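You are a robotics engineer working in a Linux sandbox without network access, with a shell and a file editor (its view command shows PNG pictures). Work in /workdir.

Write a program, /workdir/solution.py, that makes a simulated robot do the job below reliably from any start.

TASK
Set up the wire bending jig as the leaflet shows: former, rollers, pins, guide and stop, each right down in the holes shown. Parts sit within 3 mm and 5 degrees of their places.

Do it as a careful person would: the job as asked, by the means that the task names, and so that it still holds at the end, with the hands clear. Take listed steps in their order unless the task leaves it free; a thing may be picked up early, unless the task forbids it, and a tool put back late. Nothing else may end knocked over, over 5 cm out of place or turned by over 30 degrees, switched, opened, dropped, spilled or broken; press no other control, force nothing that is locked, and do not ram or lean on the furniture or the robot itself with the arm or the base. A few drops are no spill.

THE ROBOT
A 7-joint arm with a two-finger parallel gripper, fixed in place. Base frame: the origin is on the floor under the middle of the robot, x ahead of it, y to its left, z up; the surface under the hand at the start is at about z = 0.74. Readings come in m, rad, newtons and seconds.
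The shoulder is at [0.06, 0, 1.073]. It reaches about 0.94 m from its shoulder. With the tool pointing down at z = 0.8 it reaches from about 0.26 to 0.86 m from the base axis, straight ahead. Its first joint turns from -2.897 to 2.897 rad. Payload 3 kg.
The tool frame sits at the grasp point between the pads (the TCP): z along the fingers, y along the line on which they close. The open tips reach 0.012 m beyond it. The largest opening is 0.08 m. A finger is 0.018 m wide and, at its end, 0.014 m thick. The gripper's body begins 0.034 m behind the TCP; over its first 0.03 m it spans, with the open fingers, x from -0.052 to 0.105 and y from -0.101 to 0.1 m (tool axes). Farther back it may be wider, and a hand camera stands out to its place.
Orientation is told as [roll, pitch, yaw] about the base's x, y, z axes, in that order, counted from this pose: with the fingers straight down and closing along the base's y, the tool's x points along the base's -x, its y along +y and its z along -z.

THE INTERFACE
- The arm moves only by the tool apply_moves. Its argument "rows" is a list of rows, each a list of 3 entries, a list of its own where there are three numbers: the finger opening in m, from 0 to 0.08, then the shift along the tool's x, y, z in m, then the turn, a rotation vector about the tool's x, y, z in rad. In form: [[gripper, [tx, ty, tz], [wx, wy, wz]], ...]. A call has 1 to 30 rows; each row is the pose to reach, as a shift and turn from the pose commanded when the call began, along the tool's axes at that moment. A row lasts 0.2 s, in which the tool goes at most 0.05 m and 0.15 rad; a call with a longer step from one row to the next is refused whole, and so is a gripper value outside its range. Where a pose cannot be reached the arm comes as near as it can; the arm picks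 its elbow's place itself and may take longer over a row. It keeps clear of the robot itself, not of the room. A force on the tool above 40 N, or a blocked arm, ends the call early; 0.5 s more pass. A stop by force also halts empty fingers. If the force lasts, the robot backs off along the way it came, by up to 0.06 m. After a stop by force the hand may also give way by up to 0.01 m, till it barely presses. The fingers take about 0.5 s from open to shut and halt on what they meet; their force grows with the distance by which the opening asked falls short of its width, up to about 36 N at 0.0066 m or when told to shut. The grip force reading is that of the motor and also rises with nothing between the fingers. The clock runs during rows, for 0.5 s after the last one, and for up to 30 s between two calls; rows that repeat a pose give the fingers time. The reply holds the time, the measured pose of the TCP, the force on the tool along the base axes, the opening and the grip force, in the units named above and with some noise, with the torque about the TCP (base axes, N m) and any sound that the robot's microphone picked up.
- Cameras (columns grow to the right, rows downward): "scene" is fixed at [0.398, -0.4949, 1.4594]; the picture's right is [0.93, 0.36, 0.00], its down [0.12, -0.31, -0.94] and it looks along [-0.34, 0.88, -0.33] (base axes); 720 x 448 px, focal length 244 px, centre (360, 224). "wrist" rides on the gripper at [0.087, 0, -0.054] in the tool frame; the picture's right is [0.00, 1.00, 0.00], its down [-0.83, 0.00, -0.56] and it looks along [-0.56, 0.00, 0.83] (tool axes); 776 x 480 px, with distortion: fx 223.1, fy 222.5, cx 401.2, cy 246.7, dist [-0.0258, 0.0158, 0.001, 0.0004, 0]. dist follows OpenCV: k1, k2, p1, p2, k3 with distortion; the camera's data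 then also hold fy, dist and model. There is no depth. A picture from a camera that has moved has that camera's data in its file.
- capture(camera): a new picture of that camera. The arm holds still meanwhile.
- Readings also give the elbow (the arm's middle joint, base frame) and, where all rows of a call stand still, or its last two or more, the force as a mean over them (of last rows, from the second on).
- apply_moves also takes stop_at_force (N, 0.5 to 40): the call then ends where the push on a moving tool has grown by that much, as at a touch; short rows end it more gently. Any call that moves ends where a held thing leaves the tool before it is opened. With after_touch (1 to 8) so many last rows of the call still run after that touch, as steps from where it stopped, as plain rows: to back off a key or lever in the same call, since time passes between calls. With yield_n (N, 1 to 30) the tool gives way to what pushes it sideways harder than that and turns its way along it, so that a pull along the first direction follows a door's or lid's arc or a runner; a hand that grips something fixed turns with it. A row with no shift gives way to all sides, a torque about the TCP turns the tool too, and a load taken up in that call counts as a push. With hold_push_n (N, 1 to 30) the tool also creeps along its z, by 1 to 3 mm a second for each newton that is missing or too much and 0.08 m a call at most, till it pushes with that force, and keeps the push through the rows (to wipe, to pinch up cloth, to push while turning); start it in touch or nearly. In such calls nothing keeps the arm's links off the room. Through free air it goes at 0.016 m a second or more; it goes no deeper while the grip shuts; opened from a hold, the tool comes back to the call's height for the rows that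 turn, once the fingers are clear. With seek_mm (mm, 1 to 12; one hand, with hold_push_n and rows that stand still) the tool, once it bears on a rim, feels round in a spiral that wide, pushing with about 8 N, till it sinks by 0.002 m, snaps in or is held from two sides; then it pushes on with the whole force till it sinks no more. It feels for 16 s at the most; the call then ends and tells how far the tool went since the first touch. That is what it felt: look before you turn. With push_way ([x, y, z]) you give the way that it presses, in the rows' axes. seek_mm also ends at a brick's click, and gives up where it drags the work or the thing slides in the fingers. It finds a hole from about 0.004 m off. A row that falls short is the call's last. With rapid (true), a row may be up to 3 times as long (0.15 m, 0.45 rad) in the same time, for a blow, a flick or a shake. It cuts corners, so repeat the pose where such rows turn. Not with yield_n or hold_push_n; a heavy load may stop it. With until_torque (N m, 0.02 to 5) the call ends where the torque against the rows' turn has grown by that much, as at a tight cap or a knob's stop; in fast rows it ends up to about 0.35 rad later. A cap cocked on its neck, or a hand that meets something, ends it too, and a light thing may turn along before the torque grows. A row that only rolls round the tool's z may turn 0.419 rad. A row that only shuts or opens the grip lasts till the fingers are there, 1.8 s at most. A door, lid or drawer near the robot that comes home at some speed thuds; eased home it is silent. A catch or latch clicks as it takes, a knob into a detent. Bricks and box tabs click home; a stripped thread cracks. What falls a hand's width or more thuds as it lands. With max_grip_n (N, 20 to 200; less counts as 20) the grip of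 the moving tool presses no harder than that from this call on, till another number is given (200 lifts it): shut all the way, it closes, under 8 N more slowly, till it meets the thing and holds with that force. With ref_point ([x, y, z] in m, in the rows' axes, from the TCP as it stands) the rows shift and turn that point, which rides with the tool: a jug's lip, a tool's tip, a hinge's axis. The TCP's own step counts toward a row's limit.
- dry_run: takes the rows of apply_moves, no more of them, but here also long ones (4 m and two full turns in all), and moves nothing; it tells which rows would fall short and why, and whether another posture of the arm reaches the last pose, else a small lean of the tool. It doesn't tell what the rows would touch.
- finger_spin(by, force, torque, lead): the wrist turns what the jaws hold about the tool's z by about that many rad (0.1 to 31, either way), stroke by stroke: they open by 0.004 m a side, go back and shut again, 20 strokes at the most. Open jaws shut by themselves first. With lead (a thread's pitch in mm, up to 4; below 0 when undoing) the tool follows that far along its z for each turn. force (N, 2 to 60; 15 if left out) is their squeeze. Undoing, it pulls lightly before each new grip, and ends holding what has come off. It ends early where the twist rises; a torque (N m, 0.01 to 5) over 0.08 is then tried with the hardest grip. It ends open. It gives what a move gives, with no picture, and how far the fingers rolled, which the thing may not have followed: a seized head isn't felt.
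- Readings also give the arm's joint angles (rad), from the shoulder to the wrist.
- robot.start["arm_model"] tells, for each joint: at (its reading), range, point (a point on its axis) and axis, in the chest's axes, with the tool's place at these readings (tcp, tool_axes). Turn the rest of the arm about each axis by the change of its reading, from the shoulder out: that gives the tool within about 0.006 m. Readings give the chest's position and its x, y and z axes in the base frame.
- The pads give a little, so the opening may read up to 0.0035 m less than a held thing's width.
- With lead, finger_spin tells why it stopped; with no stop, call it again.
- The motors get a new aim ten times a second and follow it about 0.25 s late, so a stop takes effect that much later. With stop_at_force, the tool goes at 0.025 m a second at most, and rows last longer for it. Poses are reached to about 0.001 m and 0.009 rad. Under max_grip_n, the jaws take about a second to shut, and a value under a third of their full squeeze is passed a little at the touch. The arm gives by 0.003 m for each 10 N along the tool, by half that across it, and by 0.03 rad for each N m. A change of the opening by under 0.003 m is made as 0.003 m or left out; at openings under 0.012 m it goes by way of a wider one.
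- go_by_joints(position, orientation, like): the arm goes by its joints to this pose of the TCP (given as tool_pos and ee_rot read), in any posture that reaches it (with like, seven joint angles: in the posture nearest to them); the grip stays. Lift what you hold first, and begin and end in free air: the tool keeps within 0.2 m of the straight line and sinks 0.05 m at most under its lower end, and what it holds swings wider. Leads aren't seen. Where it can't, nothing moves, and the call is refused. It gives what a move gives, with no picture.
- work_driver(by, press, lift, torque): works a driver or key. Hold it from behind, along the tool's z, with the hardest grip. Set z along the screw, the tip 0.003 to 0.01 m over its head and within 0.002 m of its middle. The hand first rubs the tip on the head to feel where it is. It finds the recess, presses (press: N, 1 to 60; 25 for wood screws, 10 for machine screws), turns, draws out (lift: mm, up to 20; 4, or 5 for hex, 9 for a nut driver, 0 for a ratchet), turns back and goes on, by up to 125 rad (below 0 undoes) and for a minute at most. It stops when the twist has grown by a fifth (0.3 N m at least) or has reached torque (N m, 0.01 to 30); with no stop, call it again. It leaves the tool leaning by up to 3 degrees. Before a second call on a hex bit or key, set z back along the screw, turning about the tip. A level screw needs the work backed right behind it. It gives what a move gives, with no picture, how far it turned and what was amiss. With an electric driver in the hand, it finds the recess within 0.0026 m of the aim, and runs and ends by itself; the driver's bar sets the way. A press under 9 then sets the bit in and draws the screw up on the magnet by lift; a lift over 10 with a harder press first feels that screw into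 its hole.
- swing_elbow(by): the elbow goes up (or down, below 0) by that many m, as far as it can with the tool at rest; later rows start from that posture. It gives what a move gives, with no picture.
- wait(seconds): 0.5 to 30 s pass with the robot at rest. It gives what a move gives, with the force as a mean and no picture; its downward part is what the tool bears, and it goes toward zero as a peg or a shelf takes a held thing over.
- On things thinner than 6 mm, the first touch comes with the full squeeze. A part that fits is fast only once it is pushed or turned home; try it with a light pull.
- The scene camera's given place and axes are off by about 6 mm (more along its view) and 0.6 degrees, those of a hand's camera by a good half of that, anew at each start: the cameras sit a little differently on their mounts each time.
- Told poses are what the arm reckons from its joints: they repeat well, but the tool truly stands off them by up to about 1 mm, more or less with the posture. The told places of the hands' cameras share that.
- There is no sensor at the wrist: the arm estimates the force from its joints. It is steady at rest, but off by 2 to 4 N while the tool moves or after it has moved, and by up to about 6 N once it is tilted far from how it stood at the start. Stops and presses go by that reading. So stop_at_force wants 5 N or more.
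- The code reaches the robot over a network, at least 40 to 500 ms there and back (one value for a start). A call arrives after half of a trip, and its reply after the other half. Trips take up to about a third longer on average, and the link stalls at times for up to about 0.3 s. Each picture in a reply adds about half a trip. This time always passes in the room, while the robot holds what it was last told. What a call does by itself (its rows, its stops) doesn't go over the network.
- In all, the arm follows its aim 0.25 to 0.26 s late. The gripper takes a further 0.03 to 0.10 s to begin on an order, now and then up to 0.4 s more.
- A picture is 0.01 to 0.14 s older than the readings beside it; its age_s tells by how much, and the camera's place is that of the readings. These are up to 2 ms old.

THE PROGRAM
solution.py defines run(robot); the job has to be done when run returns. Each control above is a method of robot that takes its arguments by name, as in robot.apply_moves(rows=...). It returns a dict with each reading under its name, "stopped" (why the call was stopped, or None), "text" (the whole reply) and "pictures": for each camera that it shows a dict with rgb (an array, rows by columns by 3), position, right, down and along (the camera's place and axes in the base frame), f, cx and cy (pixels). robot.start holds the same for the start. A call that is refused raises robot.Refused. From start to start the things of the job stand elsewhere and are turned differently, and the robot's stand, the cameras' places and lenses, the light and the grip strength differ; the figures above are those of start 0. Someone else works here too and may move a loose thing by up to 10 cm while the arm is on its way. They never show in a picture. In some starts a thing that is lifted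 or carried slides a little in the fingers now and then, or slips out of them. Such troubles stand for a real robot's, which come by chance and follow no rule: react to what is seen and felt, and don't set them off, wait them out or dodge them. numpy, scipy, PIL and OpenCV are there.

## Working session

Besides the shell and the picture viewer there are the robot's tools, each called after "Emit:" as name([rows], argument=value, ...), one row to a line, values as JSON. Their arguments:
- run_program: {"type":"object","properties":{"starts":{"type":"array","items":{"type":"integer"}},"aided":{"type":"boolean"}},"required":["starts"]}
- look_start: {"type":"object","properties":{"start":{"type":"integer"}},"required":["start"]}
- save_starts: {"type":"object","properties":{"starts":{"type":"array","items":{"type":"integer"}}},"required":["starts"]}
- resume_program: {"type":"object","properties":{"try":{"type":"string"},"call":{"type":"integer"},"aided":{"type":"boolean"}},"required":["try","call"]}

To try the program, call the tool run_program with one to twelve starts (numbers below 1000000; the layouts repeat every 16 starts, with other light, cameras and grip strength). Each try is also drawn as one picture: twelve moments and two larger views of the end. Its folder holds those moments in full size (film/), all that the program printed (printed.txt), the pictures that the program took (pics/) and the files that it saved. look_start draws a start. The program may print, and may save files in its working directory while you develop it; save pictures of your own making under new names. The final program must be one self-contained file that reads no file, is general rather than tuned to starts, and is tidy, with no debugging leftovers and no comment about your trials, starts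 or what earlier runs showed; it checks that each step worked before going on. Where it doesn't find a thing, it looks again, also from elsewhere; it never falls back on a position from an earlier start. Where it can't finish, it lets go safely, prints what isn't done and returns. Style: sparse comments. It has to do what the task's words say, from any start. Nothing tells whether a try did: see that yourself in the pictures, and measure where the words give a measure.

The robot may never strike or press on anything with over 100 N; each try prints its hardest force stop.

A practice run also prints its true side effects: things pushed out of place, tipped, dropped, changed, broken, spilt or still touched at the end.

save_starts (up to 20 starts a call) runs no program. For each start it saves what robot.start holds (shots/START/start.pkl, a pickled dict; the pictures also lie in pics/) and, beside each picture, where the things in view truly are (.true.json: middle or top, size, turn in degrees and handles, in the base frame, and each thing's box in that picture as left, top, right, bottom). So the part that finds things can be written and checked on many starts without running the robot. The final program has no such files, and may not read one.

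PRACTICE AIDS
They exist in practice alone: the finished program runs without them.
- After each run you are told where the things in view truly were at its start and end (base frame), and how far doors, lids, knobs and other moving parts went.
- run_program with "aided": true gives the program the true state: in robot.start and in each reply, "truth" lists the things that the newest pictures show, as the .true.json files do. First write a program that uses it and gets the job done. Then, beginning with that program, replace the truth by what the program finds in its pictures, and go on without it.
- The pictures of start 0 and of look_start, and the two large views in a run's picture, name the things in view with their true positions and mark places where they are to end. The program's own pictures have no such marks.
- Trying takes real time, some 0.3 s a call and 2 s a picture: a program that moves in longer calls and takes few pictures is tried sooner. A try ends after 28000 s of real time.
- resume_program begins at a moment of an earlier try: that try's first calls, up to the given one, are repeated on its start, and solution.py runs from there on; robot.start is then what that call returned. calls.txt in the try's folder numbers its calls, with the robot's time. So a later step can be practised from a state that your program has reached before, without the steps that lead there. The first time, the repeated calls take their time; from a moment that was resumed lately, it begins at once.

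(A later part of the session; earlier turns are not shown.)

```bash
cd /workdir; cat dev/src/70_plan.py
```

```text
# ---------------------------------------------------------------- planning grips and ways

BACK_OFF = 40 * MM
PAD_MIDDLE = 3 * MM
PICK_PLAY = 12 * MM
RELEASE_PLAY = 8 * MM
REGRIP_COST = 1.2
ALL_ROUND = range(0, 360, 15)

# Where the pads take a part (mm, degrees): x, height, the height they must stay above, turn (None if round), width.
Handle = collections.namedtuple("Handle", "x height floor turn width cost")
BLOCK_HANDLES = [Handle(0, 18, 0, 0, 19.2, 0), Handle(0, 18, 0, 90, 43.4, 0.05), Handle(0, 25, 0, 90, 43.4, 0.2),
                 Handle(12.5, 18, 0, 0, 19.2, 0.4), Handle(-12.5, 18, 0, 0, 19.2, 0.4)]
HANDLES = {FORMER: [Handle(0, 24, 12.6, None, 21.6, 0), Handle(5, 8, 0, 0, 64.6, 0.5), Handle(-4.3, 8, 0, 90, 52.3, 0.8)],
           ROLLER: [Handle(0, 10, 0, None, 30.6, 0), Handle(0, 25, 14.4, None, 15.7, 0.1)],
           PIN: [Handle(0, 17, 0, None, 14.6, 0), Handle(0, 25, 0, None, 14.6, 0.1)],
           GUIDE: BLOCK_HANDLES, STOP: BLOCK_HANDLES}
SEAT = box_mm([-100, -100, -20], [100, 100, -0.5], 0)
BLOCK_RESTS = [rot_x(math.pi / 2), rot_y(math.pi / 2)]
RESTS = {FORMER: [rot_y(math.pi / 2)], ROLLER: [rot_y(math.radians(72))], PIN: [rot_y(math.pi / 2)],
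         GUIDE: BLOCK_RESTS, STOP: BLOCK_RESTS}


def backed(tools, distance):
    return tools @ pose(None, [0, 0, -distance])


def hand_boxes(opening):
    return finger_boxes(min(opening, WIDEST)) + HAND_BODY


@functools.lru_cache(None)
def grips_of(kind):
    """Poses of the tool in the part's frame, their handles and their costs."""
    frames, handles, costs = [], [], []
    for handle in HANDLES[kind]:
        some = []
        turns = range(0, 360, 15) if handle.turn is None else (handle.turn, handle.turn + 180)
        for turn, pitch in itertools.product(np.radians(turns[:1] if kind.symmetry != "none" else turns),
                                             np.radians(np.arange(-90, 91, 7.5))):
            corner = 9 * (abs(math.cos(pitch)) + abs(math.sin(pitch)))
            middle = pose(rot_z(turn), [handle.x * MM, 0, max(handle.height, handle.floor + 2.5 + corner) * MM])
            for overhang, extra in ((corner, 0), (7.5, 0.15), (5, 0.35))[:3 if abs(pitch) > 0.3 else 1]:
                pads = pose(rot_y(pitch) @ TOOL_DOWN, [np.sign(pitch) * (corner - overhang) * MM, 0, 0])
                some.append((middle @ backed(pads, PAD_MIDDLE), handle.cost + extra))
        room = slack([frame for frame, _ in some], hand_boxes((handle.width + 10) * MM), kind.boxes)
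        for frame, cost in itertools.compress(some, room > 0):
            frames.append(frame)
            handles.append(handle)
            costs.append(cost)
    return np.array(frames), handles, np.array(costs)


def squared(hold, handle):
    """The part's pose in the tool after the shutting fingers have turned and centred it."""
    closing = hold[1, :3]
    normal = unit(closing * [1, 1, 0]) if handle.turn is None else rot_z(math.radians(handle.turn))[:, 1]
    turn = hold[:3, :3] @ turn_onto(normal * np.sign(normal @ closing), closing)
    pads = moved(inverse(hold), PAD_MIDDLE * UP)
    middle = pads - normal * (normal @ (pads - [handle.x * MM, 0, 0]))
    return pose(turn, moved(hold, middle) * [1, 0, 1] - turn @ middle)


def twisted(kind, T, pick, twist):
    """The pick with the tool turned by twist, or None if the fingers would not then shut well on the part."""
    tool, handle = pick.tool @ pose(twist), pick.handle
    x, y, z = moved(inverse(tool) @ T, kind.skin).T
    y = y[(np.abs(x) < 10 * MM) & (z < 13 * MM)]
    if not len(y) or np.ptp(y) > min((handle.width + 20) * MM, WIDEST - PICK_PLAY):
        return None
    tool = tool @ pose(None, [0, (y.min() + y.max()) / 2, 0])
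    hold = squared(inverse(tool) @ T, handle)
    askew = apart(hold, inverse(tool) @ T)[1]
    pads = moved(inverse(hold), PAD_MIDDLE * UP) / MM
    cost = handle.cost + 4 * askew ** 2 + 0.006 * ((abs(pads[0]) - abs(handle.x)) ** 2 + pads[1] ** 2)
    return Pick(cost, tool, 2 * round((np.ptp(y) + PICK_PLAY) / 2, 3), hold, handle) if askew < 0.5 else None


def viewpoint(camera, target, distance, yaw, pitch, up):
    """The tool's pose that puts the target that far from the camera, up rad above the picture's middle."""
    turn = rot_z(yaw) @ rot_y(pitch) @ TOOL_DOWN
    return pose(turn, target - turn @ (camera[:3, 3] + distance * rot_y(up) @ camera[:3, 2]))


def lean_cost(tools):
    lean = np.arccos(np.clip(-tools[..., 2, 2], -1, 1))
    slope = np.abs(tools[..., 2, 1])
    return np.where((lean < 1.4) & (slope < 0.55), 0.5 * lean ** 2 + 0.1 * lean + 2 * slope, np.inf)


# A way to take a part, and one to leave it: its pose then, and whether that is in holes.
Pick = collections.namedtuple("Pick", "cost tool opening hold handle")
Transfer = collections.namedtuple("Transfer", "cost pick goal seats")


class Planner:
    def __init__(self, chain, scene, others):
        self.chain, self.scene, self.others = chain, scene, others
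        self.obstacles = ([scene.bench, scene.wall] + scene.blockers + scene.trays + scene.things
                          + [box for part in others for box in part.boxes])

    def postures(self, tools, seed=None, overlap=0.0):
        """The postures for the poses and what they cost: infinite where out of reach or not clear."""
        joints, reached = self.chain.solve(tools, seed)
        room = slack(self.chain.wrists(joints), FOREARM, self.obstacles)
        cost = (0.8 * ramp(joints[:, 3], 0.95, 0.5) + 0.3 * np.abs(joints[:, 2]) + 0.3 * (1 - room / AMPLE) ** 2
                + 0.03 * np.abs(joints[:, 6]))
        return joints, np.where(reached & (room >= -overlap), cost, np.inf)

    def rate(self, tools, openings, overlap=0.0):
        """What it costs to come to these poses and to leave them along the fingers."""
        cost = lean_cost(tools)
        for opening in np.unique(openings):
            k = np.flatnonzero((openings == opening) & np.isfinite(cost))
            for distance, weight in ((0, 0.3), (BACK_OFF / 2, 0.3), (BACK_OFF, 0.1)):
                room = slack(backed(tools[k], distance), hand_boxes(opening), self.obstacles)
                cost[k] += np.where(room >= -overlap, weight * (1 - room / AMPLE) ** 2, np.inf)
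                k = k[room >= -overlap]
        k = np.flatnonzero(np.isfinite(cost))
        if len(k):
            joints, posture = self.postures(tools[k], overlap=overlap)
            cost[k] += posture
            for near in (backed(tools[k], BACK_OFF), pose(None, BACK_OFF * UP) @ tools[k]):
                cost[k[~self.chain.solve(near, joints, 12)[1]]] = np.inf
        return cost

    def cheapest(self, goals, frames, openings, costs, count):
        """The best pairs of a goal and a grip as (cost, goal, grip)."""
        tools = goals[:, None] @ frames[None]
        bounds = lean_cost(tools) + costs
        order = np.argsort(bounds, axis=None)[:np.isfinite(bounds).sum()]
        best = []
        for first in range(0, len(order), 400):
            goal, grip = np.unravel_index(order[first:first + 400], bounds.shape)
            if len(best) == count and best[-1][0] < bounds[goal[0], grip[0]]:
                break
            rated = zip(self.rate(tools[goal, grip], openings[grip]) + costs[goal, grip], goal, grip)
            best = sorted(best + [entry for entry in rated if np.isfinite(entry[0])])[:count]
        return best

    def vacant(self, kind, goals, spare):
        boxes = [box for part in self.others for box in part.boxes] + self.scene.things + self.scene.leaflets
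        return np.array(goals)[slack(goals, kind.boxes, boxes) > spare]

    def spare_holes(self, kind):
        """Free seats along the plate's rim, where a part can be stood up and taken anew."""
        goals = []
        for hole, turn in itertools.product(HOLES, range(0, 360, 360 if kind.symmetry == "round" else 90)):
            T = pose(rot_z(math.radians(turn)), hole) @ pose(None, -kind.pegs[0])
            pegs = moved(T, kind.pegs)
            on_plate = (np.abs(pegs[:, :2]) < [4.5 * PITCH, 2.5 * PITCH]).all()
            if on_plate and (np.abs(T[:2, 3]) > [3.2 * PITCH, 1.2 * PITCH]).any():
                goals.append(self.scene.plate @ T)
        return self.vacant(kind, goals, 0.9 * AMPLE)

    def spare_bench(self, kind, rests):
        """Poses on the open bench, with the part turned as one of the rests."""
        grid = self.scene.grid
        free = self.scene.bare.copy()
        for part in self.others:
            free &= np.linalg.norm(grid - part.centre, axis=-1) > part.kind.radius
        room = np.minimum(ndimage.distance_transform_edt(np.pad(free, 1))[1:-1, 1:-1] * CELL, 0.11)
        worth = room - 0.2 * np.abs(np.hypot(grid[..., 0], grid[..., 1]) - 0.55)
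        worth -= 0.05 * np.linalg.norm(grid - self.scene.plate[:3, 3] - [0, 0.15, 0], axis=-1)
        goals = []
        for _ in range(2):
            spot = grid.reshape(-1, 3)[worth.argmax()]
            worth[np.linalg.norm(grid - spot, axis=-1) < 0.1] = -1
            for rest, turn in itertools.product(rests, range(0, 360, 30)):
                R = rot_z(math.radians(turn)) @ rest
                place = spot - R @ kind.middle
                goals.append(pose(R, [*place[:2], self.scene.level - (kind.corners @ R.T)[:, 2].min()]))
        return self.vacant(kind, goals, 0.9 * AMPLE)

    def picks(self, kind, T):
        """The grips that lie square on the part and can be reached."""
        frames, handles, costs = grips_of(kind)
        widths = np.array([handle.width for handle in handles]) * MM
        if kind.symmetry == "round":
            T = pose(rot_z(math.atan2(T[1, 2], T[0, 2])) @ rot_y(tilt_of(T)), T[:3, 3])
        poses = np.array(kind.alike(T))
        rated = np.full((len(poses), len(frames)), np.inf)
        openings = np.zeros_like(rated)
        for play, extra in ((PICK_PLAY, 0), (7 * MM, 0.6)):
            which, grip = np.nonzero(np.isinf(rated))
            openings[which, grip] = widths[grip] + play
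            rated[which, grip] = self.rate(poses[which] @ frames[grip], openings[which, grip]) + costs[grip] + extra
        return [Pick(rated[which, k], poses[which] @ frames[k], openings[which, k], inverse(frames[k]), handles[k])
                for k, which in enumerate(rated.argmin(0)) if np.isfinite(rated[which, k])]

    def askew_picks(self, kind, T):
        """For a part in a tight place: grips that are twisted at random, and bred for the room that they leave."""
        chance = np.random.default_rng(0)
        pool = [Pick(cost, alike @ frame, 0, inverse(frame), handle)
                for alike in kind.alike(T) for frame, handle, cost in zip(*grips_of(kind))]
        for spread, overlap in ((0.25, 30 * MM), (0.15, 15 * MM), (0.08, 6 * MM), (0.04, 0)):
            twists = rot(chance.normal(0, spread, (2500, 3)))
            brood = [twisted(kind, T, pool[chance.integers(len(pool))], twist) for twist in twists]
            brood = [pick for pick in brood if pick]
            rated = self.rate(np.array([pick.tool for pick in brood]), np.array([pick.opening for pick in brood]), overlap)
            brood = [pick._replace(cost=pick.cost + cost) for pick, cost in zip(brood, rated) if np.isfinite(cost)]
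            sound = (pick for pick in sorted(brood, key=lambda pick: pick.cost)
                     if slack(inverse(T) @ pick.tool, hand_boxes(pick.opening), kind.boxes)[0] > 0
                     and slack(inverse(pick.hold), hand_boxes(pick.handle.width * MM + RELEASE_PLAY), kind.boxes + [SEAT])[0] > 0)
            pool = list(itertools.islice(sound, 40))
            if not pool:
                break
        return pool

    def transfers(self, kind, picks, seat, depth=2, count=6):
        """Ways to bring the part to its seat, or else a step nearer, the best first."""
        def ways(places, extra, seats):
            goals = np.array([kind.alike(place) for place in places]).reshape(-1, 4, 4)
            extra = np.repeat(extra, len(goals) // max(len(places), 1))
            return [Transfer(cost, picks[grip], goals[goal], seats)
                    for cost, goal, grip in self.cheapest(goals, frames, openings, costs + extra[:, None], count)]

        if not picks:
            return []
        frames, costs = np.array([inverse(pick.hold) for pick in picks]), np.array([pick.cost for pick in picks])
        openings = np.array([pick.handle.width * MM + RELEASE_PLAY for pick in picks])
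        found = ways(self.vacant(kind, [seat], -3 * MM), [0.0], True)
        if not found or found[0].cost > REGRIP_COST + costs.min():
            holes = self.spare_holes(kind)
            found += ways(holes, np.full(len(holes), REGRIP_COST), True)
        if depth > 1 and all(way.cost > 3 * REGRIP_COST for way in found):
            rests = self.spare_bench(kind, RESTS[kind])
            after = [min([way.cost for way in self.transfers(kind, self.picks(kind, rest), seat, 1, 1)] + [np.inf])
                     for rest in rests]
            found += ways(rests, np.array(after) + REGRIP_COST, False)
        return sorted(found, key=lambda way: way.cost)

    def viewpoints(self, point, camera, start, twist, count=3):
        """Clear poses from which the camera sees that point near by and from different sides."""
        radial = math.atan2(point[1], point[0]) + twist
        tools = np.array([viewpoint(camera, point, distance, radial + yaw, pitch, 0.15) for distance in (0.15, 0.2, 0.26)
                          for yaw in np.radians(np.arange(-120, 121, 20)) for pitch in (0.25, 0, -0.3, -0.6)])
        tools = tools[slack(tools, hand_boxes(WIDEST), self.obstacles) >= AMPLE]
        cost = self.postures(tools)[1] + lean_cost(tools)
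        eyes = (tools @ camera)[:, :3, 3]
        around = point + 12 * MM * np.vstack([np.eye(3), -np.eye(3)])
        hiding = [box for box in self.obstacles if not box.holds(point, 2 * MM)]
        seen = np.array([1 - np.any([box.cuts(eye, around) for box in hiding], 0).mean() for eye in eyes])
        worth = (seen + 0.1) / np.linalg.norm(eyes - point, axis=1) ** 1.5 / (1 + cost)
        ways, chosen = unit(eyes - point), []
        novelty = np.full(len(tools), 0.6)
        for _ in range(min(count, np.count_nonzero(worth))):
            chosen.append((worth * novelty).argmax())
            novelty = np.minimum(novelty, np.linalg.norm(ways - ways[chosen[-1]], axis=1))
        return min(itertools.permutations(tools[chosen]),
                   key=lambda order: sum(apart(a, b)[1] for a, b in zip((start,) + order, order)))

    def route(self, start, joints, goal, boxes):
        """Poses from start to goal along which the boxes on the tool, and the forearm, keep clear."""
        ends = np.array([joints, self.chain.solve(goal, rounds=80)[0][0]])
        need = min(0.7 * AMPLE, *slack([start, goal], boxes, self.obstacles)) - 0.5 * MM
        a, b = start[:3, 3], goal[:3, 3]
        ways = [([a, b], 0, 1)]
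        for rise, retreat in itertools.product((0, 0.04, 0.09, 0.16, 0.24), (0, 0.06, 0.14, 0.24)):
            height = max(a[2], b[2]) + rise
            vias = [np.array([*(end[:2] - unit(end[:2]) * min(retreat, max(np.linalg.norm(end[:2]) - 0.45, 0))), height])
                    for end in (a, b)]
            ways.append(([a, *vias, b], 1, 2))
        best, most = None, -np.inf
        for corners, first, last in sorted(ways, key=lambda way: np.linalg.norm(np.diff(way[0], axis=0), axis=1).sum()):
            places, shares_turned = [a], [0.0]
            for k, (here, there) in enumerate(zip(corners, corners[1:])):
                turns = np.abs(ends[1] - ends[0]).max() + apart(start, goal)[1] if k == first else 0
                steps = math.ceil(max(np.linalg.norm(there - here) / (15 * MM), turns / 0.09, 1))
                places += list(np.linspace(here, there, steps + 1)[1:])
                shares_turned += list(np.linspace(k > first, k >= first, steps + 1)[1:])
            share = np.array(shares_turned)[:, None]
            seeds = ends[0] + share * (ends[1] - ends[0])
            tools = self.chain.forward(seeds)[0]
            errors = [rotvec(T[:3, :3] @ tool[:3, :3].T) for T, tool in ((start, tools[0]), (goal, tools[-1]))]
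            tools[:, :3, :3] = rot((1 - share) * errors[0] + share * errors[1]) @ tools[:, :3, :3]
            tools[:, :3, 3] = places
            room = slack(tools, boxes, self.obstacles).min()
            if room > most and np.isfinite(self.postures(tools[2:], seeds[2:])[1]).all():
                best, most = list(tools[1:]), room
                if room >= need:
                    break
        return best if most >= min(need, 0) else None
```

```bash
cd /workdir; cat dev/src/80_job.py
```

```text
# ---------------------------------------------------------------- the job

SLOTS = [(kind, place) for kind in KINDS for place in kind.places]
CRUISE = 1.0
FINGERTIPS = 12 * MM
TOUCH = 8
PUSH = 12
TRIES = 10
PLATE_VIEWS = [(0.2, -1.5, 0), (0.2, 0, -0.25), (0.2, 1.5, 0), (0.19, 0, 0.35)]
SURVEYS = [[(0.42, -0.1), (0.42, 0.2), (0.42, 0.45), (0.42, 0.7),
            (0.68, 0.72), (0.68, 0.55), (0.68, 0.35), (0.68, 0.15), (0.68, -0.1)],
           [(0.55, -0.3), (0.36, -0.35), (0.34, 0.05), (0.34, 0.32), (0.34, 0.58), (0.55, 0.6), (0.55, 0.3), (0.55, 0.05)]]


def trust(kind, T, axes, pivot, shifts, turns, sag=0.0):
    """A prior for refine: the part is at T, give or take shifts along the axes (mm), turns about the pivot and a sag."""
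    lever = np.eye(6)
    lever[:3, 3:] = np.cross(moved(T, kind.middle) - pivot, np.eye(3))
    spread = lever @ np.kron(np.eye(2), axes) @ np.diag([*np.array(shifts) * MM, *turns])
    doubt = spread @ spread.T
    doubt[2, 2] += (sag * MM) ** 2
    return T, np.linalg.inv(doubt)


def sits(kind, seat, views, blockers):
    """Whether the views show such a part right down in that seat."""
    prior = trust(kind, seat, np.eye(3), seat[:3, 3], (0.4, 0.4, 5), (0.015, 0.015, 0.015))
    T, agree = refine(kind, seat, views, blockers, (5, 3, 3), prior)
    fit = match(kind, T, views, blockers)
    dbg('sits', kind.name, 'agree %.2f fit %.2f' % (agree, fit), (T[:3, 3] - seat[:3, 3]) * 1000, 'tilt %.1f' % np.degrees(tilt_of(T)))  #D
    snap('sits', kind, T, views)  #D
    return apart(T, seat)[0] < 1.8 * MM and agree > 0.45 and fit > 0.7


def fit_in_hand(kind, hold, view, doubt):
    """The part's pose in the tool, and its fit. A slide, or a slide with a turn, is assumed only if it fits clearly better."""
    T, axes, pads = view.tool @ hold, view.tool[:3, :3], moved(view.tool, PAD_MIDDLE * UP)
    still = trust(kind, T, axes, pads, doubt * np.array([0.6, 0.4, 0.6]), doubt * np.array([0.01, 0.02, 0.02]))
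    slid = trust(kind, T, axes, pads, (0.6, 0.4, 0.6), (0.01, 0.025, 0.02), 6)
    turned = trust(kind, T, axes, pads, (2, 0.4, 2), (0.03, 0.3, 0.15), 6)
    best = (-np.inf, T, 0.0)
    for prior, sags, pitches, handicap in ((still, [0], [0], 0), (slid, [0, 4, 8, 12], [0], 0.12),
                                           (turned, [0, 6], np.arange(-4, 5) * 0.2, 0.35)):
        for sag, pitch in itertools.product(sags, pitches):
            guess = pose(rot(pitch * axes[:, 1]), pads - sag * MM * UP) @ pose(None, -pads) @ T
            seen, agree = refine(kind, guess, [view], [], (4, 3, 3) if prior is still else (8, 5, 3, 3), prior)
            fit = match(kind, seen, [view], [])
            if agree + 2 * fit - handicap > best[0]:
                best = (agree + 2 * fit - handicap, seen, fit)
                dbg('  hand', handicap, 'agree %.2f fit %.2f' % (agree, fit), (seen[:3, 3] - T[:3, 3]) @ axes * 1000, rotvec(seen[:3, :3] @ T[:3, :3].T) @ axes, 'width %.1f' % (view.opening * 1000))  #D
    snap('hand', kind, best[1], [view])  #D
    return inverse(view.tool) @ best[1], best[2]


class Job:
    def __init__(self, robot):
        self.arm = Arm(robot)
        self.chance = np.random.default_rng(0)
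        self.plate = self.scene = None
        self.parts = []
        self.seated = [None] * len(SLOTS)
        self.carried = self.grip = None
        self.failed_picks = []

    @property
    def loose(self):
        return [part for part in self.parts if part not in self.seated]

    def seat(self, slot):
        return self.plate @ SLOTS[slot][1]

    def planner(self, without=None):
        return Planner(self.arm.chain, self.scene, [part for part in self.parts if part is not without])

    def blockers(self, without):
        return self.scene.blockers + [box for part in self.parts if part is not without for box in part.boxes]

    # ---- going places

    def go(self, goal, **options):
        reason = self.arm.go(goal, **options)
        if reason:
            raise Retry(reason)

    def travel(self, goal):
        """Goes round all that is known to stand in the way."""
        arm, boxes = self.arm, hand_boxes(self.arm.width)
        if self.carried:
            boxes = boxes + [Box(self.grip.hold @ box.frame, box.half, 8 * MM) for box in self.carried.kind.boxes]
        way = self.planner(self.carried).route(arm.aim, arm.joints, goal, boxes)
        if way is None or not arm.reaches(way):
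            dbg('no way', way is None, goal[:3, 3], goal[:3, 2], arm.joints)  #D
            raise Retry("there is no clear way")
        reason = arm.follow(way + [goal])
        if reason:
            raise Retry(reason)

    def cruise(self, x, y):
        """Goes to a spot high over the bench, with the hand down and open."""
        goal = pose(TOOL_DOWN, [*np.array([x, y]) * min(1, 0.78 / math.hypot(x, y)), CRUISE])
        below = CRUISE - self.arm.aim[2, 3]
        if below > 10 * MM and self.scene:
            self.travel(goal)
        elif below > 10 * MM:
            self.go(shifted(self.arm.aim, below * UP))
        self.go(goal, step=45 * MM, opening=WIDEST)

    # ---- looking

    def meet_plate(self):
        """Finds the plate, and learns the camera's true place and colours from it."""
        arm = self.arm
        plate, count = find_plate(arm.look())
        for y in (-0.1, 0.25, -0.45, 0.55):
            if count < 30:
                self.cruise(0.5, y)
                plate, count = find_plate(arm.look())
        if count < 30:
            raise Retry("the plate is not to be seen")
        self.cruise(*plate[:2, 3])
        views = []
        for distance, yaw, pitch in PLATE_VIEWS:
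            self.go(viewpoint(arm.mount.told, plate[:3, 3], distance, yaw, pitch, 0.35), step=40 * MM)
            views.append(arm.look())
        plate = calibrate(views, plate, arm.mount, 50 * MM)
        learn_colours(views, plate, arm.mount)
        dbg('plate', plate[:3, 3] * 1000, arm.mount.error * 1000)  #D
        plate[2, 3] = self.feel_height(plate)
        self.plate = calibrate(views, plate, arm.mount, 0.05 * MM)
        dbg('plate', self.plate[:3, 3] * 1000, arm.mount.error * 1000)  #D

    def feel_height(self, plate):
        """The height of the plate's top, by a light touch of the fingertips."""
        spot = pose(TOOL_DOWN, moved(plate, [PITCH / 2, PITCH / 2, FINGERTIPS]))
        self.go(shifted(spot, 50 * MM * UP), opening=0.015)
        self.go(shifted(spot, 10 * MM * UP), step=10 * MM)
        touched = self.arm.shift(-20 * MM * UP, 1.2 * MM, stop_at_force=TOUCH)
        height = self.arm.tool[2, 3] - FINGERTIPS
        self.go(shifted(spot, 60 * MM * UP))
        if not touched or abs(height - plate[2, 3]) > 7 * MM:
            raise Retry("the plate is not where it was seen")
        return height

    def survey(self):
        """Maps the bench and finds the parts that are not yet seated, from more places if some are missing."""
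        views, seated = [], [part for part in self.seated if part]
        kinds = [kind for kind in KINDS if sum(part.kind is kind for part in seated) < len(kind.places)]
        for spots in SURVEYS:
            for x, y in spots:
                self.cruise(x, self.plate[1, 3] + y)
                views.append(self.arm.look())
            scene, parts = Scene(self.plate, views), list(seated)
            for found in find_parts(scene, views, kinds) if kinds else []:
                same = [np.linalg.norm(part.centre - found.centre) for part in parts if part.kind is found.kind]
                if len(same) < len(found.kind.places) and min(same + [1]) > 12 * MM:
                    parts.append(found)
            scene.find_things(parts)
            self.scene, self.parts = scene, parts
            dbg('survey', [(p.kind.name, p.centre.round(3).tolist(), round(np.degrees(tilt_of(p.T))), round(float(p.fit), 2)) for p in self.loose])  #D
            if len(parts) == len(SLOTS):
                break

    def look_round(self, point):
        views = []
        for tool in self.planner().viewpoints(point, self.arm.mount.told, self.arm.aim, self.chance.uniform(-0.17, 0.17)):
            self.travel(tool)
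            if self.arm.opening < WIDEST:
                self.arm.grip(WIDEST)
            views.append(self.arm.look())
        if len(views) < 2:
            raise Retry("there is no room to look from")
        return views

    def examine(self, part):
        """Measures the part from near by, and makes sure that its neighbours are still where they were."""
        views = self.look_round(part.centre)
        T, fit = locate(part.kind, part.centre, views, self.blockers(part), self.scene, [part.T])
        dbg('examine', part.kind.name, 'fit %.2f' % fit, T is not None and (T[:3, 3] * 1000, 'tilt %.1f' % np.degrees(tilt_of(T))))  #D
        T is None or snap('examine', part.kind, T, views)  #D
        if fit < 0.7:
            raise Retry(f"the {part.kind.name} is not where it was")
        part.T = T
        for other in self.loose:
            foreseen, found, _ = np.sum([overlap(other.kind, other.T, view, self.blockers(other)) for view in views], 0)
            if foreseen > 300 and found < 0.4 * foreseen:
                dbg('other', other.kind.name, foreseen, found)  #D
                snap('other', other.kind, other.T, views)  #D
                raise Retry(f"a {other.kind.name} is not where it was")
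        self.book(part, views)

    def book(self, part, views):
        """Notes the part as seated if it is seen to sit in a free place of its kind."""
        for slot, (kind, _) in enumerate(SLOTS):
            near = kind is part.kind and not self.seated[slot] and apart(part.T, self.seat(slot))[0] < 7 * MM
            if near and sits(kind, self.seat(slot), views, self.blockers(part)):
                part.T, self.seated[slot] = self.seat(slot), part

    def look_in_hand(self, doubt):
        kind, view = self.carried.kind, self.arm.look()
        hold, fit = fit_in_hand(kind, self.grip.hold, view, doubt)
        if fit < 0.6:
            raise Retry(f"the {kind.name} is not in the fingers as it should be")
        self.grip = self.grip._replace(hold=hold)
        return view

    def inspect(self):
        """Looks the seated parts over, and counts as loose any that is not right down in its place."""
        views = []
        for distance, yaw, pitch in PLATE_VIEWS:
            tool = viewpoint(self.arm.mount.told, self.plate[:3, 3] + 15 * MM * UP, distance, yaw, pitch, 0.35)
            self.travel(tool)
            self.arm.grip(WIDEST)
            views.append(self.arm.look())
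        for slot, part in enumerate(self.seated):
            if part and not sits(part.kind, self.seat(slot), views, self.blockers(part)):
                self.seated[slot] = None

    # ---- handling

    def take(self, part, pick):
        arm, kind = self.arm, part.kind
        arm.grip(pick.opening)
        self.failed_picks.append(pick.tool)
        self.travel(backed(pick.tool, BACK_OFF))
        view, way_out = arm.look(), arm.aim
        prior = trust(kind, part.T, np.eye(3), part.centre, (0.6, 0.6, 0.4), (0.01, 0.01, 0.02))
        T, agree = refine(kind, part.T, [view], self.blockers(part), (4, 3, 3), prior)
        fit = match(kind, T, [view], self.blockers(part))
        dbg('last look', 'agree %.2f fit %.2f' % (agree, fit), (T[:3, 3] - part.T[:3, 3]) * 1000)  #D
        snap('last', kind, T, [view])  #D
        if fit < 0.65 or apart(T, part.T)[0] > 3 * MM:
            raise Retry(f"the {kind.name} is not where it was")
        tool = shifted(pick.tool, moved(T, kind.middle) - part.centre)
        reason = arm.go(tool, 4 * MM, stop_at_force=TOUCH) or arm.trim(tool)
        hold = squared(inverse(arm.tool) @ T, pick.handle)
        reason = reason or arm.grip(0)
        dbg('closed', reason, 'width %.1f/%.1f' % (arm.width * 1000, pick.handle.width), arm.reading['grasp_force'], arm.reading['ft_force'], (arm.tool[:3, 3] - tool[:3, 3]) * 1000)  #D
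        if reason or abs(arm.width / MM - pick.handle.width + 0.5) > 3:
            arm.grip(pick.opening)
            arm.go(way_out, 8 * MM)
            raise Retry(reason or f"the fingers did not shut well on the {kind.name}")
        self.failed_picks.pop()
        self.carried, self.grip = part, pick._replace(cost=0.0, hold=hold)
        self.go(shifted(arm.aim, BACK_OFF * UP), step=5 * MM)
        self.look_in_hand(1.0)

    def insert(self, goal):
        """Lowers the pegs into their holes, feeling for them if need be. Tells whether they went in."""
        arm, planned = self.arm, goal @ inverse(self.grip.hold)
        self.travel(shifted(planned, (PEG_LENGTH + 45 * MM) * UP))
        self.go(shifted(planned, (PEG_LENGTH + 16 * MM) * UP), step=6 * MM)
        view = self.look_in_hand(0.3)
        goal = self.carried.kind.nearest_alike(goal, planned @ self.grip.hold)
        told = view.frame
        align(view, self.plate)
        tool = told @ inverse(view.frame) @ goal @ inverse(self.grip.hold)
        distance, angle = apart(tool, planned)
        if distance < 3 * MM and angle < 0.05:
            for height in (8 * MM, 4 * MM):
                arm.trim(shifted(tool, (PEG_LENGTH + height) * UP))
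                dbg('trim', (arm.tool[:3, 3] - tool[:3, 3]) * 1000, rotvec(arm.tool[:3, :3] @ tool[:3, :3].T))  #D
            reason = arm.shift(-(PEG_LENGTH + 12 * MM) * UP, 1.5 * MM, stop_at_force=PUSH)
            first = arm.tool[2, 3]
            dbg('insert', self.carried.kind.name, reason and reason[:30], (arm.tool[:3, 3] - tool[:3, 3]) * 1000, arm.reading['ft_force'])  #D
            if first - tool[2, 3] > 2 * MM:
                arm.follow([arm.aim] * 5, hold_push_n=PUSH, seek_mm=4, push_way=(-UP @ arm.aim[:3, :3]).tolist())
                dbg('SEEK', (arm.tool[:3, 3] - tool[:3, 3]) * 1000, arm.reading['ft_force'], arm.reading['stopped'])  #D
            if arm.tool[2, 3] < max(tool[2, 3] + 6 * MM, first - 8 * MM):
                return True
        self.go(shifted(arm.aim, 25 * MM * UP), step=5 * MM)
        return False

    def lay_down(self, goal):
        tool = goal @ inverse(self.grip.hold)
        self.travel(shifted(tool, BACK_OFF * UP))
        self.arm.go(shifted(tool, -3 * MM * UP), 2.5 * MM, stop_at_force=6)
        dbg('laid', (self.arm.tool[:3, 3] - tool[:3, 3]) * 1000, self.arm.reading['ft_force'])  #D
        return True

    def release(self):
        arm = self.arm
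        self.carried.T = arm.tool @ self.grip.hold
        self.carried = None
        arm.grip(arm.width + RELEASE_PLAY)
        self.go(backed(arm.aim, BACK_OFF), step=8 * MM)

    def deliver(self, way, seat):
        """Sets the part down as planned, or elsewhere if that no longer suits the way it lies in the fingers."""
        kind, planner = self.carried.kind, self.planner(self.carried)
        for _ in range(5):
            goal = kind.nearest_alike(way.goal, way.goal @ inverse(way.pick.hold) @ self.grip.hold)
            if np.isinf(planner.rate((goal @ inverse(self.grip.hold))[None], np.array([self.arm.width + RELEASE_PLAY]), 1.5 * MM)[0]):
                ways = planner.transfers(kind, [self.grip], seat)
                dbg('replan', ways and (ways[0].cost, ways[0].goal[:3, 3]))  #D
                if not ways:
                    break
                way, goal = ways[0], ways[0].goal
            if self.insert(goal) if way.seats else self.lay_down(goal):
                return self.release()
        raise Retry(f"the {kind.name} does not go into its place")

    def advance(self, slot):
        """Brings a part into that place, or a step nearer to it."""
        kind, seat = SLOTS[slot][0], self.seat(slot)
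        spares = [part for part in self.loose if part.kind is kind]
        if not spares:
            raise Retry(f"no {kind.name} is to be seen")
        part = min(spares, key=lambda part: np.linalg.norm(part.centre - seat[:3, 3]))
        self.examine(part)
        if part in self.seated:
            return
        planner = self.planner(part)
        for source in (planner.picks, planner.askew_picks):
            picks = [pick for pick in source(kind, part.T)
                     if all(np.greater(apart(pick.tool, tool), (5 * MM, 0.2)).any() for tool in self.failed_picks)]
            for way in planner.transfers(kind, picks, seat)[:1]:
                dbg('PLAN', kind.name, source.__name__, 'cost %.2f' % way.cost, tuple(way.pick.handle), 'z', way.pick.tool[:3, 2], 'goal', way.goal[:3, 3], way.seats, 'z', (way.goal @ inverse(way.pick.hold))[:3, 2])  #D
                self.take(part, way.pick)
                self.deliver(way, seat)
                return self.book(part, [self.arm.look()])
        self.failed_picks = []
        raise Retry(f"the {kind.name} cannot be reached")

    def empty_hand(self):
        """Lays a part that is still held on the open bench, or failing that on what is under it."""
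        arm = self.arm
        if self.carried and arm.width < 8 * MM:
            self.carried = None
            arm.shift(30 * MM * UP)
        if self.carried:
            planner, hold = self.planner(self.carried), self.grip.hold
            goals = planner.spare_bench(self.carried.kind, [(arm.tool @ hold)[:3, :3]])
            best = planner.cheapest(goals, inverse(hold)[None], np.array([arm.width + RELEASE_PLAY]), np.zeros((len(goals), 1)), 1)
            try:
                if not best:
                    raise Retry("there is no room on the bench")
                self.lay_down(goals[best[0][1]])
            except Retry:
                arm.shift((self.scene.level - arm.aim[2, 3]) * UP, 2.5 * MM, stop_at_force=6)
            self.release()

    def work(self):
        tries, fresh, inspected = [0] * len(SLOTS), False, False
        for _ in range(TRIES * len(SLOTS)):
            todo = [slot for slot in range(len(SLOTS)) if not self.seated[slot] and tries[slot] < TRIES]
            if inspected and not todo:
                break
            try:
                self.empty_hand()
                if self.plate is None:
                    self.meet_plate()
                if not fresh:
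                    self.survey()
                fresh, inspected = True, False
                if todo:
                    tries[todo[0]] += 1
                    self.advance(todo[0])
                else:
                    self.inspect()
                    inspected = True
            except Retry as trouble:
                print(f"Looking again: {trouble}")
                dbg('RETRY', trouble)  #D
                fresh = False

    def finish(self):
        """Leaves the hand empty and clear of everything, and tells what is not done."""
        try:
            self.empty_hand()
            self.cruise(0.45, self.arm.aim[1, 3])
        except Retry as trouble:
            print(f"Could not park the arm: {trouble}")
        missing = [kind.name for (kind, _), part in zip(SLOTS, self.seated) if not part]
        print(f"Not done: {', '.join(missing)}" if missing else "The jig is set up.")


def run(robot):
    job = Job(robot)
    DEBUG['job'] = job  #D
    try:
        job.work()
    finally:
        job.finish()
```

```bash
cd /workdir; cat dev/src/30_plate.py dev/src/40_parts.py
```

```text
# ---------------------------------------------------------------- the plate

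PITCH = 25 * MM
HOLE_RADIUS = 5 * MM
PLATE_THICKNESS = 20.5 * MM
BENCH_GUESS = 0.74
HOLES = np.array([[(column - 4) * PITCH, (2 - row) * PITCH, 0] for column in range(9) for row in range(5)])
PAINTED_BOW = np.array([[-93, 6, 0], [-93, -6, 0], [-90, 14, 0], [-90, -14, 0], [-62, 34, 0], [-62, -34, 0],
                        [-83, 25, 0], [-83, -25, 0], [-38, 34, 0], [-38, -34, 0]]) * MM


def level_grid(low, high, step, height):
    xs, ys = np.arange(low[0], high[0], step), np.arange(low[1], high[1], step)
    return np.stack(np.meshgrid(xs, ys, [height], indexing="ij"), -1)[:, :, 0]


def dark_spots(view, height):
    """Hole-sized dark spots on the level at that height."""
    eye = view.frame[:3, 3]
    step = 1.25 * MM
    grid = level_grid(eye[:2] - 0.55, eye[:2] + 0.55, step, height)
    uv = view.project(grid)
    grey = np.log(sample(view.image, uv).mean(-1) + 8)
    seen = cv2.erode(view.lookup(view.free, uv), disc(6))
    smooth = cv2.GaussianBlur(grey, (0, 0), 1.2)
    depth = (cv2.morphologyEx(smooth, cv2.MORPH_CLOSE, disc(6)) - smooth) * seen
    depth = cv2.GaussianBlur(depth, (0, 0), 1.5)
    peaks = (depth == cv2.dilate(depth, disc(7))) & (depth > 0.15)
    return grid[peaks]


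def find_plate(view):
    """The plate's frame as this one picture shows it, and how many holes bear it out."""
    height = BENCH_GUESS + PLATE_THICKNESS
    spots = dark_spots(view, height)[:, :2]
    gaps = np.linalg.norm(spots[:, None] - spots[None], axis=-1)
    near = np.abs(gaps - PITCH) < 3.5 * MM
    best, most = None, 0
    for seed in np.argsort(-near.sum(1))[:40]:
        if near[seed].sum() < 3:
            break
        ways = spots[near[seed]] - spots[seed]
        yaw = np.angle(np.exp(4j * np.arctan2(ways[:, 1], ways[:, 0])).sum()) / 4
        affine = np.vstack([PITCH * rot_z(yaw)[:2, :2].T, spots[seed]])
        for reach in (1.5, 2.5, 4.5, 8.5):
            cells = (spots - affine[2]) @ np.linalg.pinv(affine[:2])
            whole = np.rint(cells)
            good = (np.abs(cells - whole).max(1) < 0.16) & (np.abs(cells).max(1) < reach)
            design = np.column_stack([whole[good], np.ones(good.sum())])
            if np.linalg.matrix_rank(design) == 3:
                affine = np.linalg.lstsq(design, spots[good], rcond=None)[0]
        if np.abs(np.linalg.svd(affine[:2])[1] / PITCH - 1).max() > 0.15:
            continue
        for long_axis, half in enumerate(([4, 2], [2, 4])):
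            for middle in np.ndindex(9, 9):
                middle = np.array(middle) - 4
                count = (np.abs(whole[good] - middle) <= half).all(1).sum()
                if count > most:
                    way = affine[long_axis]
                    most = count
                    best = pose(rot_z(math.atan2(way[1], way[0])), [*(middle @ affine[:2] + affine[2]), height])
    return best, most


def measure_holes(view, plate, coarse=False):
    """Which holes show clearly in the view, and the pixels of their middles."""
    centres = moved(plate, HOLES)
    angles = np.arange(24) * math.pi / 12
    ways = np.column_stack([np.cos(angles), np.sin(angles), 0 * angles])
    grey = view.image.mean(-1)
    if coarse:
        span = np.arange(-16, 17) * 0.5 * MM
        shifts = np.stack(np.meshgrid(span, span, [0.0]), -1).reshape(-1, 3)
        rings = [np.log(sample(grey, view.project(centres[:, None, None] + shifts[:, None] + r * ways[::3])) + 8)
                 for r in (3 * MM, 7.5 * MM)]
        contrast = np.minimum(rings[1] - rings[0], 0.6).mean(-1) * view.shows(centres)[:, None]
        centres = centres + shifts[contrast.sum(0).argmax()]
    radii = np.arange(2, 8.1, 0.25) * MM
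    for _ in range(3):
        profile = sample(grey, view.project(centres[:, None, None] + ways[:, None] * radii[:, None]))
        slope = ndimage.gaussian_filter1d(profile, 2, axis=-1, order=1, mode="nearest")
        weight = np.maximum(slope - 0.5 * slope.max(-1, keepdims=True), 0) + 1e-9
        edge = (weight * radii).sum(-1) / weight.sum(-1)
        outside, inside = profile[..., -3:].mean(-1), profile[..., :3].mean(-1)
        level = np.median(outside, -1, keepdims=True)
        usable = (outside > 1.2 * inside + 2) & (np.abs(profile.max(-1) / (level + 1) - 1) < 0.3)
        design = np.column_stack([ways[:, :2], np.ones(len(ways))])
        trust = usable + 1e-6
        for _ in range(4):
            normal = np.einsum("ha,ai,aj->hij", trust, design, design)
            fit = np.linalg.solve(normal, np.einsum("ha,ai,ha->hi", trust, design, edge)[..., None])[..., 0]
            miss = edge - fit @ design.T
            trust = usable / (1 + (miss / (0.3 * MM)) ** 2) + 1e-6
        centres = centres + np.column_stack([np.clip(fit[:, :2], -2 * MM, 2 * MM), np.zeros(len(fit))])
    clear = ((usable & (np.abs(miss) < 0.5 * MM)).sum(1) >= 17) & (np.abs(fit[:, 2] - HOLE_RADIUS) < 0.9 * MM)
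    clear &= view.shows(centres[:, None] + 7 * MM * ways[::3]).all(1)
    return np.flatnonzero(clear), view.project(centres[clear])


def calibrate(views, plate, mount, height_doubt):
    """Fits the camera's mounting error and the plate's frame to the holes seen from several sides."""
    def frame_of(values):
        return pose(rot_z(values[3]), values[:3])

    def misses(values):
        offset = pose(rot(values[7:10]), values[4:7])
        holes = moved(frame_of(values), HOLES)
        out = [[(values[2] - height) / height_doubt], values[4:7] / (4 * MM), values[7:10] / 0.008, values[10:] / wobble]
        for view, (which, uv), nudge in zip(views, seen, values[10:].reshape(-1, 6)):
            frame = view.told @ offset @ pose(rot(nudge[3:]), nudge[:3])
            out.append((view.project(holes[which], frame) - uv).ravel() / 0.25)
        return np.concatenate(out)

    height = plate[2, 3]
    wobble = np.tile([0.25 * MM] * 3 + [0.001] * 3, len(views))
    values = np.concatenate([plate[:3, 3], [math.atan2(plate[1, 0], plate[0, 0])], mount.error, 0 * wobble])
    for coarse in (True, False):
        seen = [measure_holes(view, plate, coarse) for view in views]
        if sum(len(which) >= 12 for which, _ in seen) < 3:
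            raise Retry("too few of the plate's holes are in view")
        fit = least_squares(misses, values, loss="linear" if coarse else "soft_l1", f_scale=2, x_scale=MM)
        values, plate = fit.x, frame_of(fit.x)
        mount.settle(values[4:10])
    if np.median(np.abs(fit.fun)) > 2:
        raise Retry("the pictures of the plate do not agree")
    paint = [0.0, 0.0]
    for view in views:
        for k, frame in enumerate((plate, plate @ pose(rot_z(math.pi)))):
            points = moved(frame, PAINTED_BOW)[:, None] + np.array([[0, 0, 0], [4, 4, 0], [-4, -4, 0]]) * MM
            grey = np.log(sample(view.image, view.project(points)).mean(-1) + 8)
            paint[k] += ((grey[:, 0] - grey[:, 1:].max(1)) * view.shows(points).all(1)).clip(0, 0.5).sum()
    return plate if paint[0] >= paint[1] else plate @ pose(rot_z(math.pi))


def align(view, plate):
    """Corrects the view's place by the holes that it shows."""
    def misses(values):
        frame = told @ pose(rot(values[3:]), values[:3])
        return np.concatenate([(view.project(holes, frame) - uv).ravel() / 0.25, values[:3] / (0.5 * MM), values[3:] / 0.002])

    told = view.frame
    which, uv = measure_holes(view, plate)
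    holes = moved(plate, HOLES[which])
    if len(which) >= 6:
        values = least_squares(misses, np.zeros(6), loss="soft_l1", f_scale=2, x_scale=MM).x
        view.nudge = pose(rot(values[3:]), values[:3])
    dbg('align', len(which), view.nudge[:3, 3] * 1000, rotvec(view.nudge[:3, :3]))  #D


def learn_colours(views, plate, mount):
    """Takes the plate as grey, and what mostly lies round it as the bench's colour."""
    def median(points):
        return np.median(np.concatenate([chroma(sample(view.image, view.project(points)))[view.shows(points)]
                                         for view in views]), 0)

    around = level_grid([-0.15, -0.15], [0.15, 0.1], 5 * MM, -PLATE_THICKNESS).reshape(-1, 3)
    around = around[(np.abs(around[:, 0]) > 0.135) | (np.abs(around[:, 1]) > 0.09)]
    mount.grey = median(moved(plate, HOLES + [PITCH / 2, PITCH / 2, 0]))
    mount.bench = median(moved(plate, around)) - mount.grey


# ---------------------------------------------------------------- the parts

PEG_LENGTH = 13.5 * MM
PEG_RADIUS = 4.4 * MM


def circle(radius, x=0.0, sides=32):
    angles = np.arange(sides) * 2 * math.pi / sides
    return np.column_stack([x + radius * np.cos(angles), radius * np.sin(angles)])


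def oblong(x0, x1, half):
    return np.array([[x0, -half], [x1, -half], [x1, half], [x0, half]], float)


class Piece:
    """A convex outline (mm) drawn out between two heights over the part's underside."""

    def __init__(self, outline, bottom, top, colour):
        self.outline, self.bottom, self.top, self.colour = outline * MM, bottom * MM, top * MM, colour
        self.corners = np.vstack([np.column_stack([self.outline, np.full(len(outline), z)])
                                  for z in (self.bottom, self.top)])
        edges = np.roll(self.outline, -1, 0) - self.outline
        self.normals = unit(edges[:, ::-1] * [1, -1])
        self.offsets = (self.normals * self.outline).sum(1)

    def distance(self, points):
        side = (points[..., :2] @ self.normals.T - self.offsets).max(-1)
        return np.maximum(side, np.maximum(self.bottom - points[..., 2], points[..., 2] - self.top))

    def boxes(self):
        """Boxes that together enclose the piece."""
        low, high = self.outline.min(0), self.outline.max(0)
        if np.ptp(self.offsets) > 0.1 * MM:
            return [box_between([*low, self.bottom], [*high, self.top], spare=2 * MM)]
        radius = self.offsets[0]
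        return [box_between([-radius, -0.58 * radius, self.bottom], [radius, 0.58 * radius, self.top],
                            pose(rot_z(k * math.pi / 3), [*(low + high) / 2, 0]), 2 * MM) for k in range(3)]

    def skin(self, step):
        ring = np.vstack([a + np.outer(np.linspace(0, 1, math.ceil(np.linalg.norm(b - a) / step), False), b - a)
                          for a, b in zip(self.outline, np.roll(self.outline, -1, 0))])
        flat = level_grid(self.outline.min(0), self.outline.max(0), step, 0).reshape(-1, 3)
        flat = flat[(flat[:, :2] @ self.normals.T < self.offsets).all(1)]
        heights = np.linspace(self.bottom, self.top, math.ceil((self.top - self.bottom) / step) + 1)
        return np.vstack([np.column_stack([ring, np.full(len(ring), z)]) for z in heights]
                         + [flat + self.bottom * UP, flat + self.top * UP])


class Kind:
    def __init__(self, name, colour, pieces, pegs, symmetry, places):
        self.name, self.colour, self.symmetry = name, colour, symmetry
        self.pegs = np.array([[x * MM, 0, 0] for x in pegs])
        self.pieces = pieces + [Piece(circle(PEG_RADIUS / MM, x, 12), -PEG_LENGTH / MM, 0, "steel") for x in pegs]
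        self.places = [pose(rot_z(math.radians(turn)), [u * MM, v * MM, 0]) for u, v, turn in places]
        self.painted = np.vstack([piece.corners for piece in pieces if piece.colour == colour])
        self.corners = np.vstack([piece.corners for piece in self.pieces])
        self.middle = (self.painted.min(0) + self.painted.max(0)) / 2
        self.radius = np.linalg.norm(self.painted - self.middle, axis=1).max()
        self.top = self.corners[:, 2].max()
        self.boxes = [box for piece in self.pieces for box in piece.boxes()]
        self.skin = np.vstack([piece.skin(3.5 * MM) for piece in self.pieces])

    def distance(self, points):
        return np.min([piece.distance(points) for piece in self.pieces], 0)

    def alike(self, T, step=15):
        """The poses in which the part looks the same."""
        angles = {"round": range(0, 360, step), "twofold": (0, 180), "none": (0,)}[self.symmetry]
        return [T @ pose(rot_z(math.radians(angle))) for angle in angles]

    def nearest_alike(self, T, near):
        if self.symmetry == "round":
            return pose(turn_onto(near[:3, 2], T[:3, 2]) @ near[:3, :3], T[:3, 3])
        return min(self.alike(T), key=lambda option: apart(option, near)[1])


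BOW = np.array([[-30.5, 0], [-29.8, -7.5], [-28, -14.5], [-25.2, -21], [-21.7, -26.3], [-18, -30.3], [-15, -31.9],
                [-12, -32.3], [21.8, -32.3]])

# Places: along the plate, across it (mm from its middle hole) and the turn, as the leaflet's top view shows them.
FORMER = Kind("former", "orange", [Piece(np.vstack([BOW, BOW[:0:-1] * [1, -1]]), 0.4, 12.6, "orange"),
                                   Piece(circle(10.8), 12.6, 34, "black")], (-12.5, 12.5), "none", [(-62.5, 0, 0)])
ROLLER = Kind("roller", "brass", [Piece(circle(15.3), 0.2, 14.4, "brass"), Piece(circle(7.85), 14.4, 34.2, "brass")],
              (0,), "round", [(-25, 50, 0), (-25, -50, 0)])
PIN = Kind("pin", "green", [Piece(circle(7.3), -0.3, 34.3, "green")], (0,), "round", [(25, 25, 0), (25, -25, 0)])
GUIDE = Kind("guide", "blue", [Piece(oblong(-21.7, 21.7, 9.6), -0.4, 4, "blue"),
                               Piece(oblong(-21.7, -3.2, 9.6), 4, 28.8, "blue"),
                               Piece(oblong(3.2, 21.7, 9.6), 4, 28.8, "blue")],
             (-12.5, 12.5), "twofold", [(75, 37.5, 90)])
STOP = Kind("stop", "red", [Piece(oblong(-21.7, 21.7, 9.6), 0, 28.8, "red")],
            (-12.5, 12.5), "twofold", [(100, -37.5, 90)])
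KINDS = [FORMER, ROLLER, PIN, GUIDE, STOP]
```

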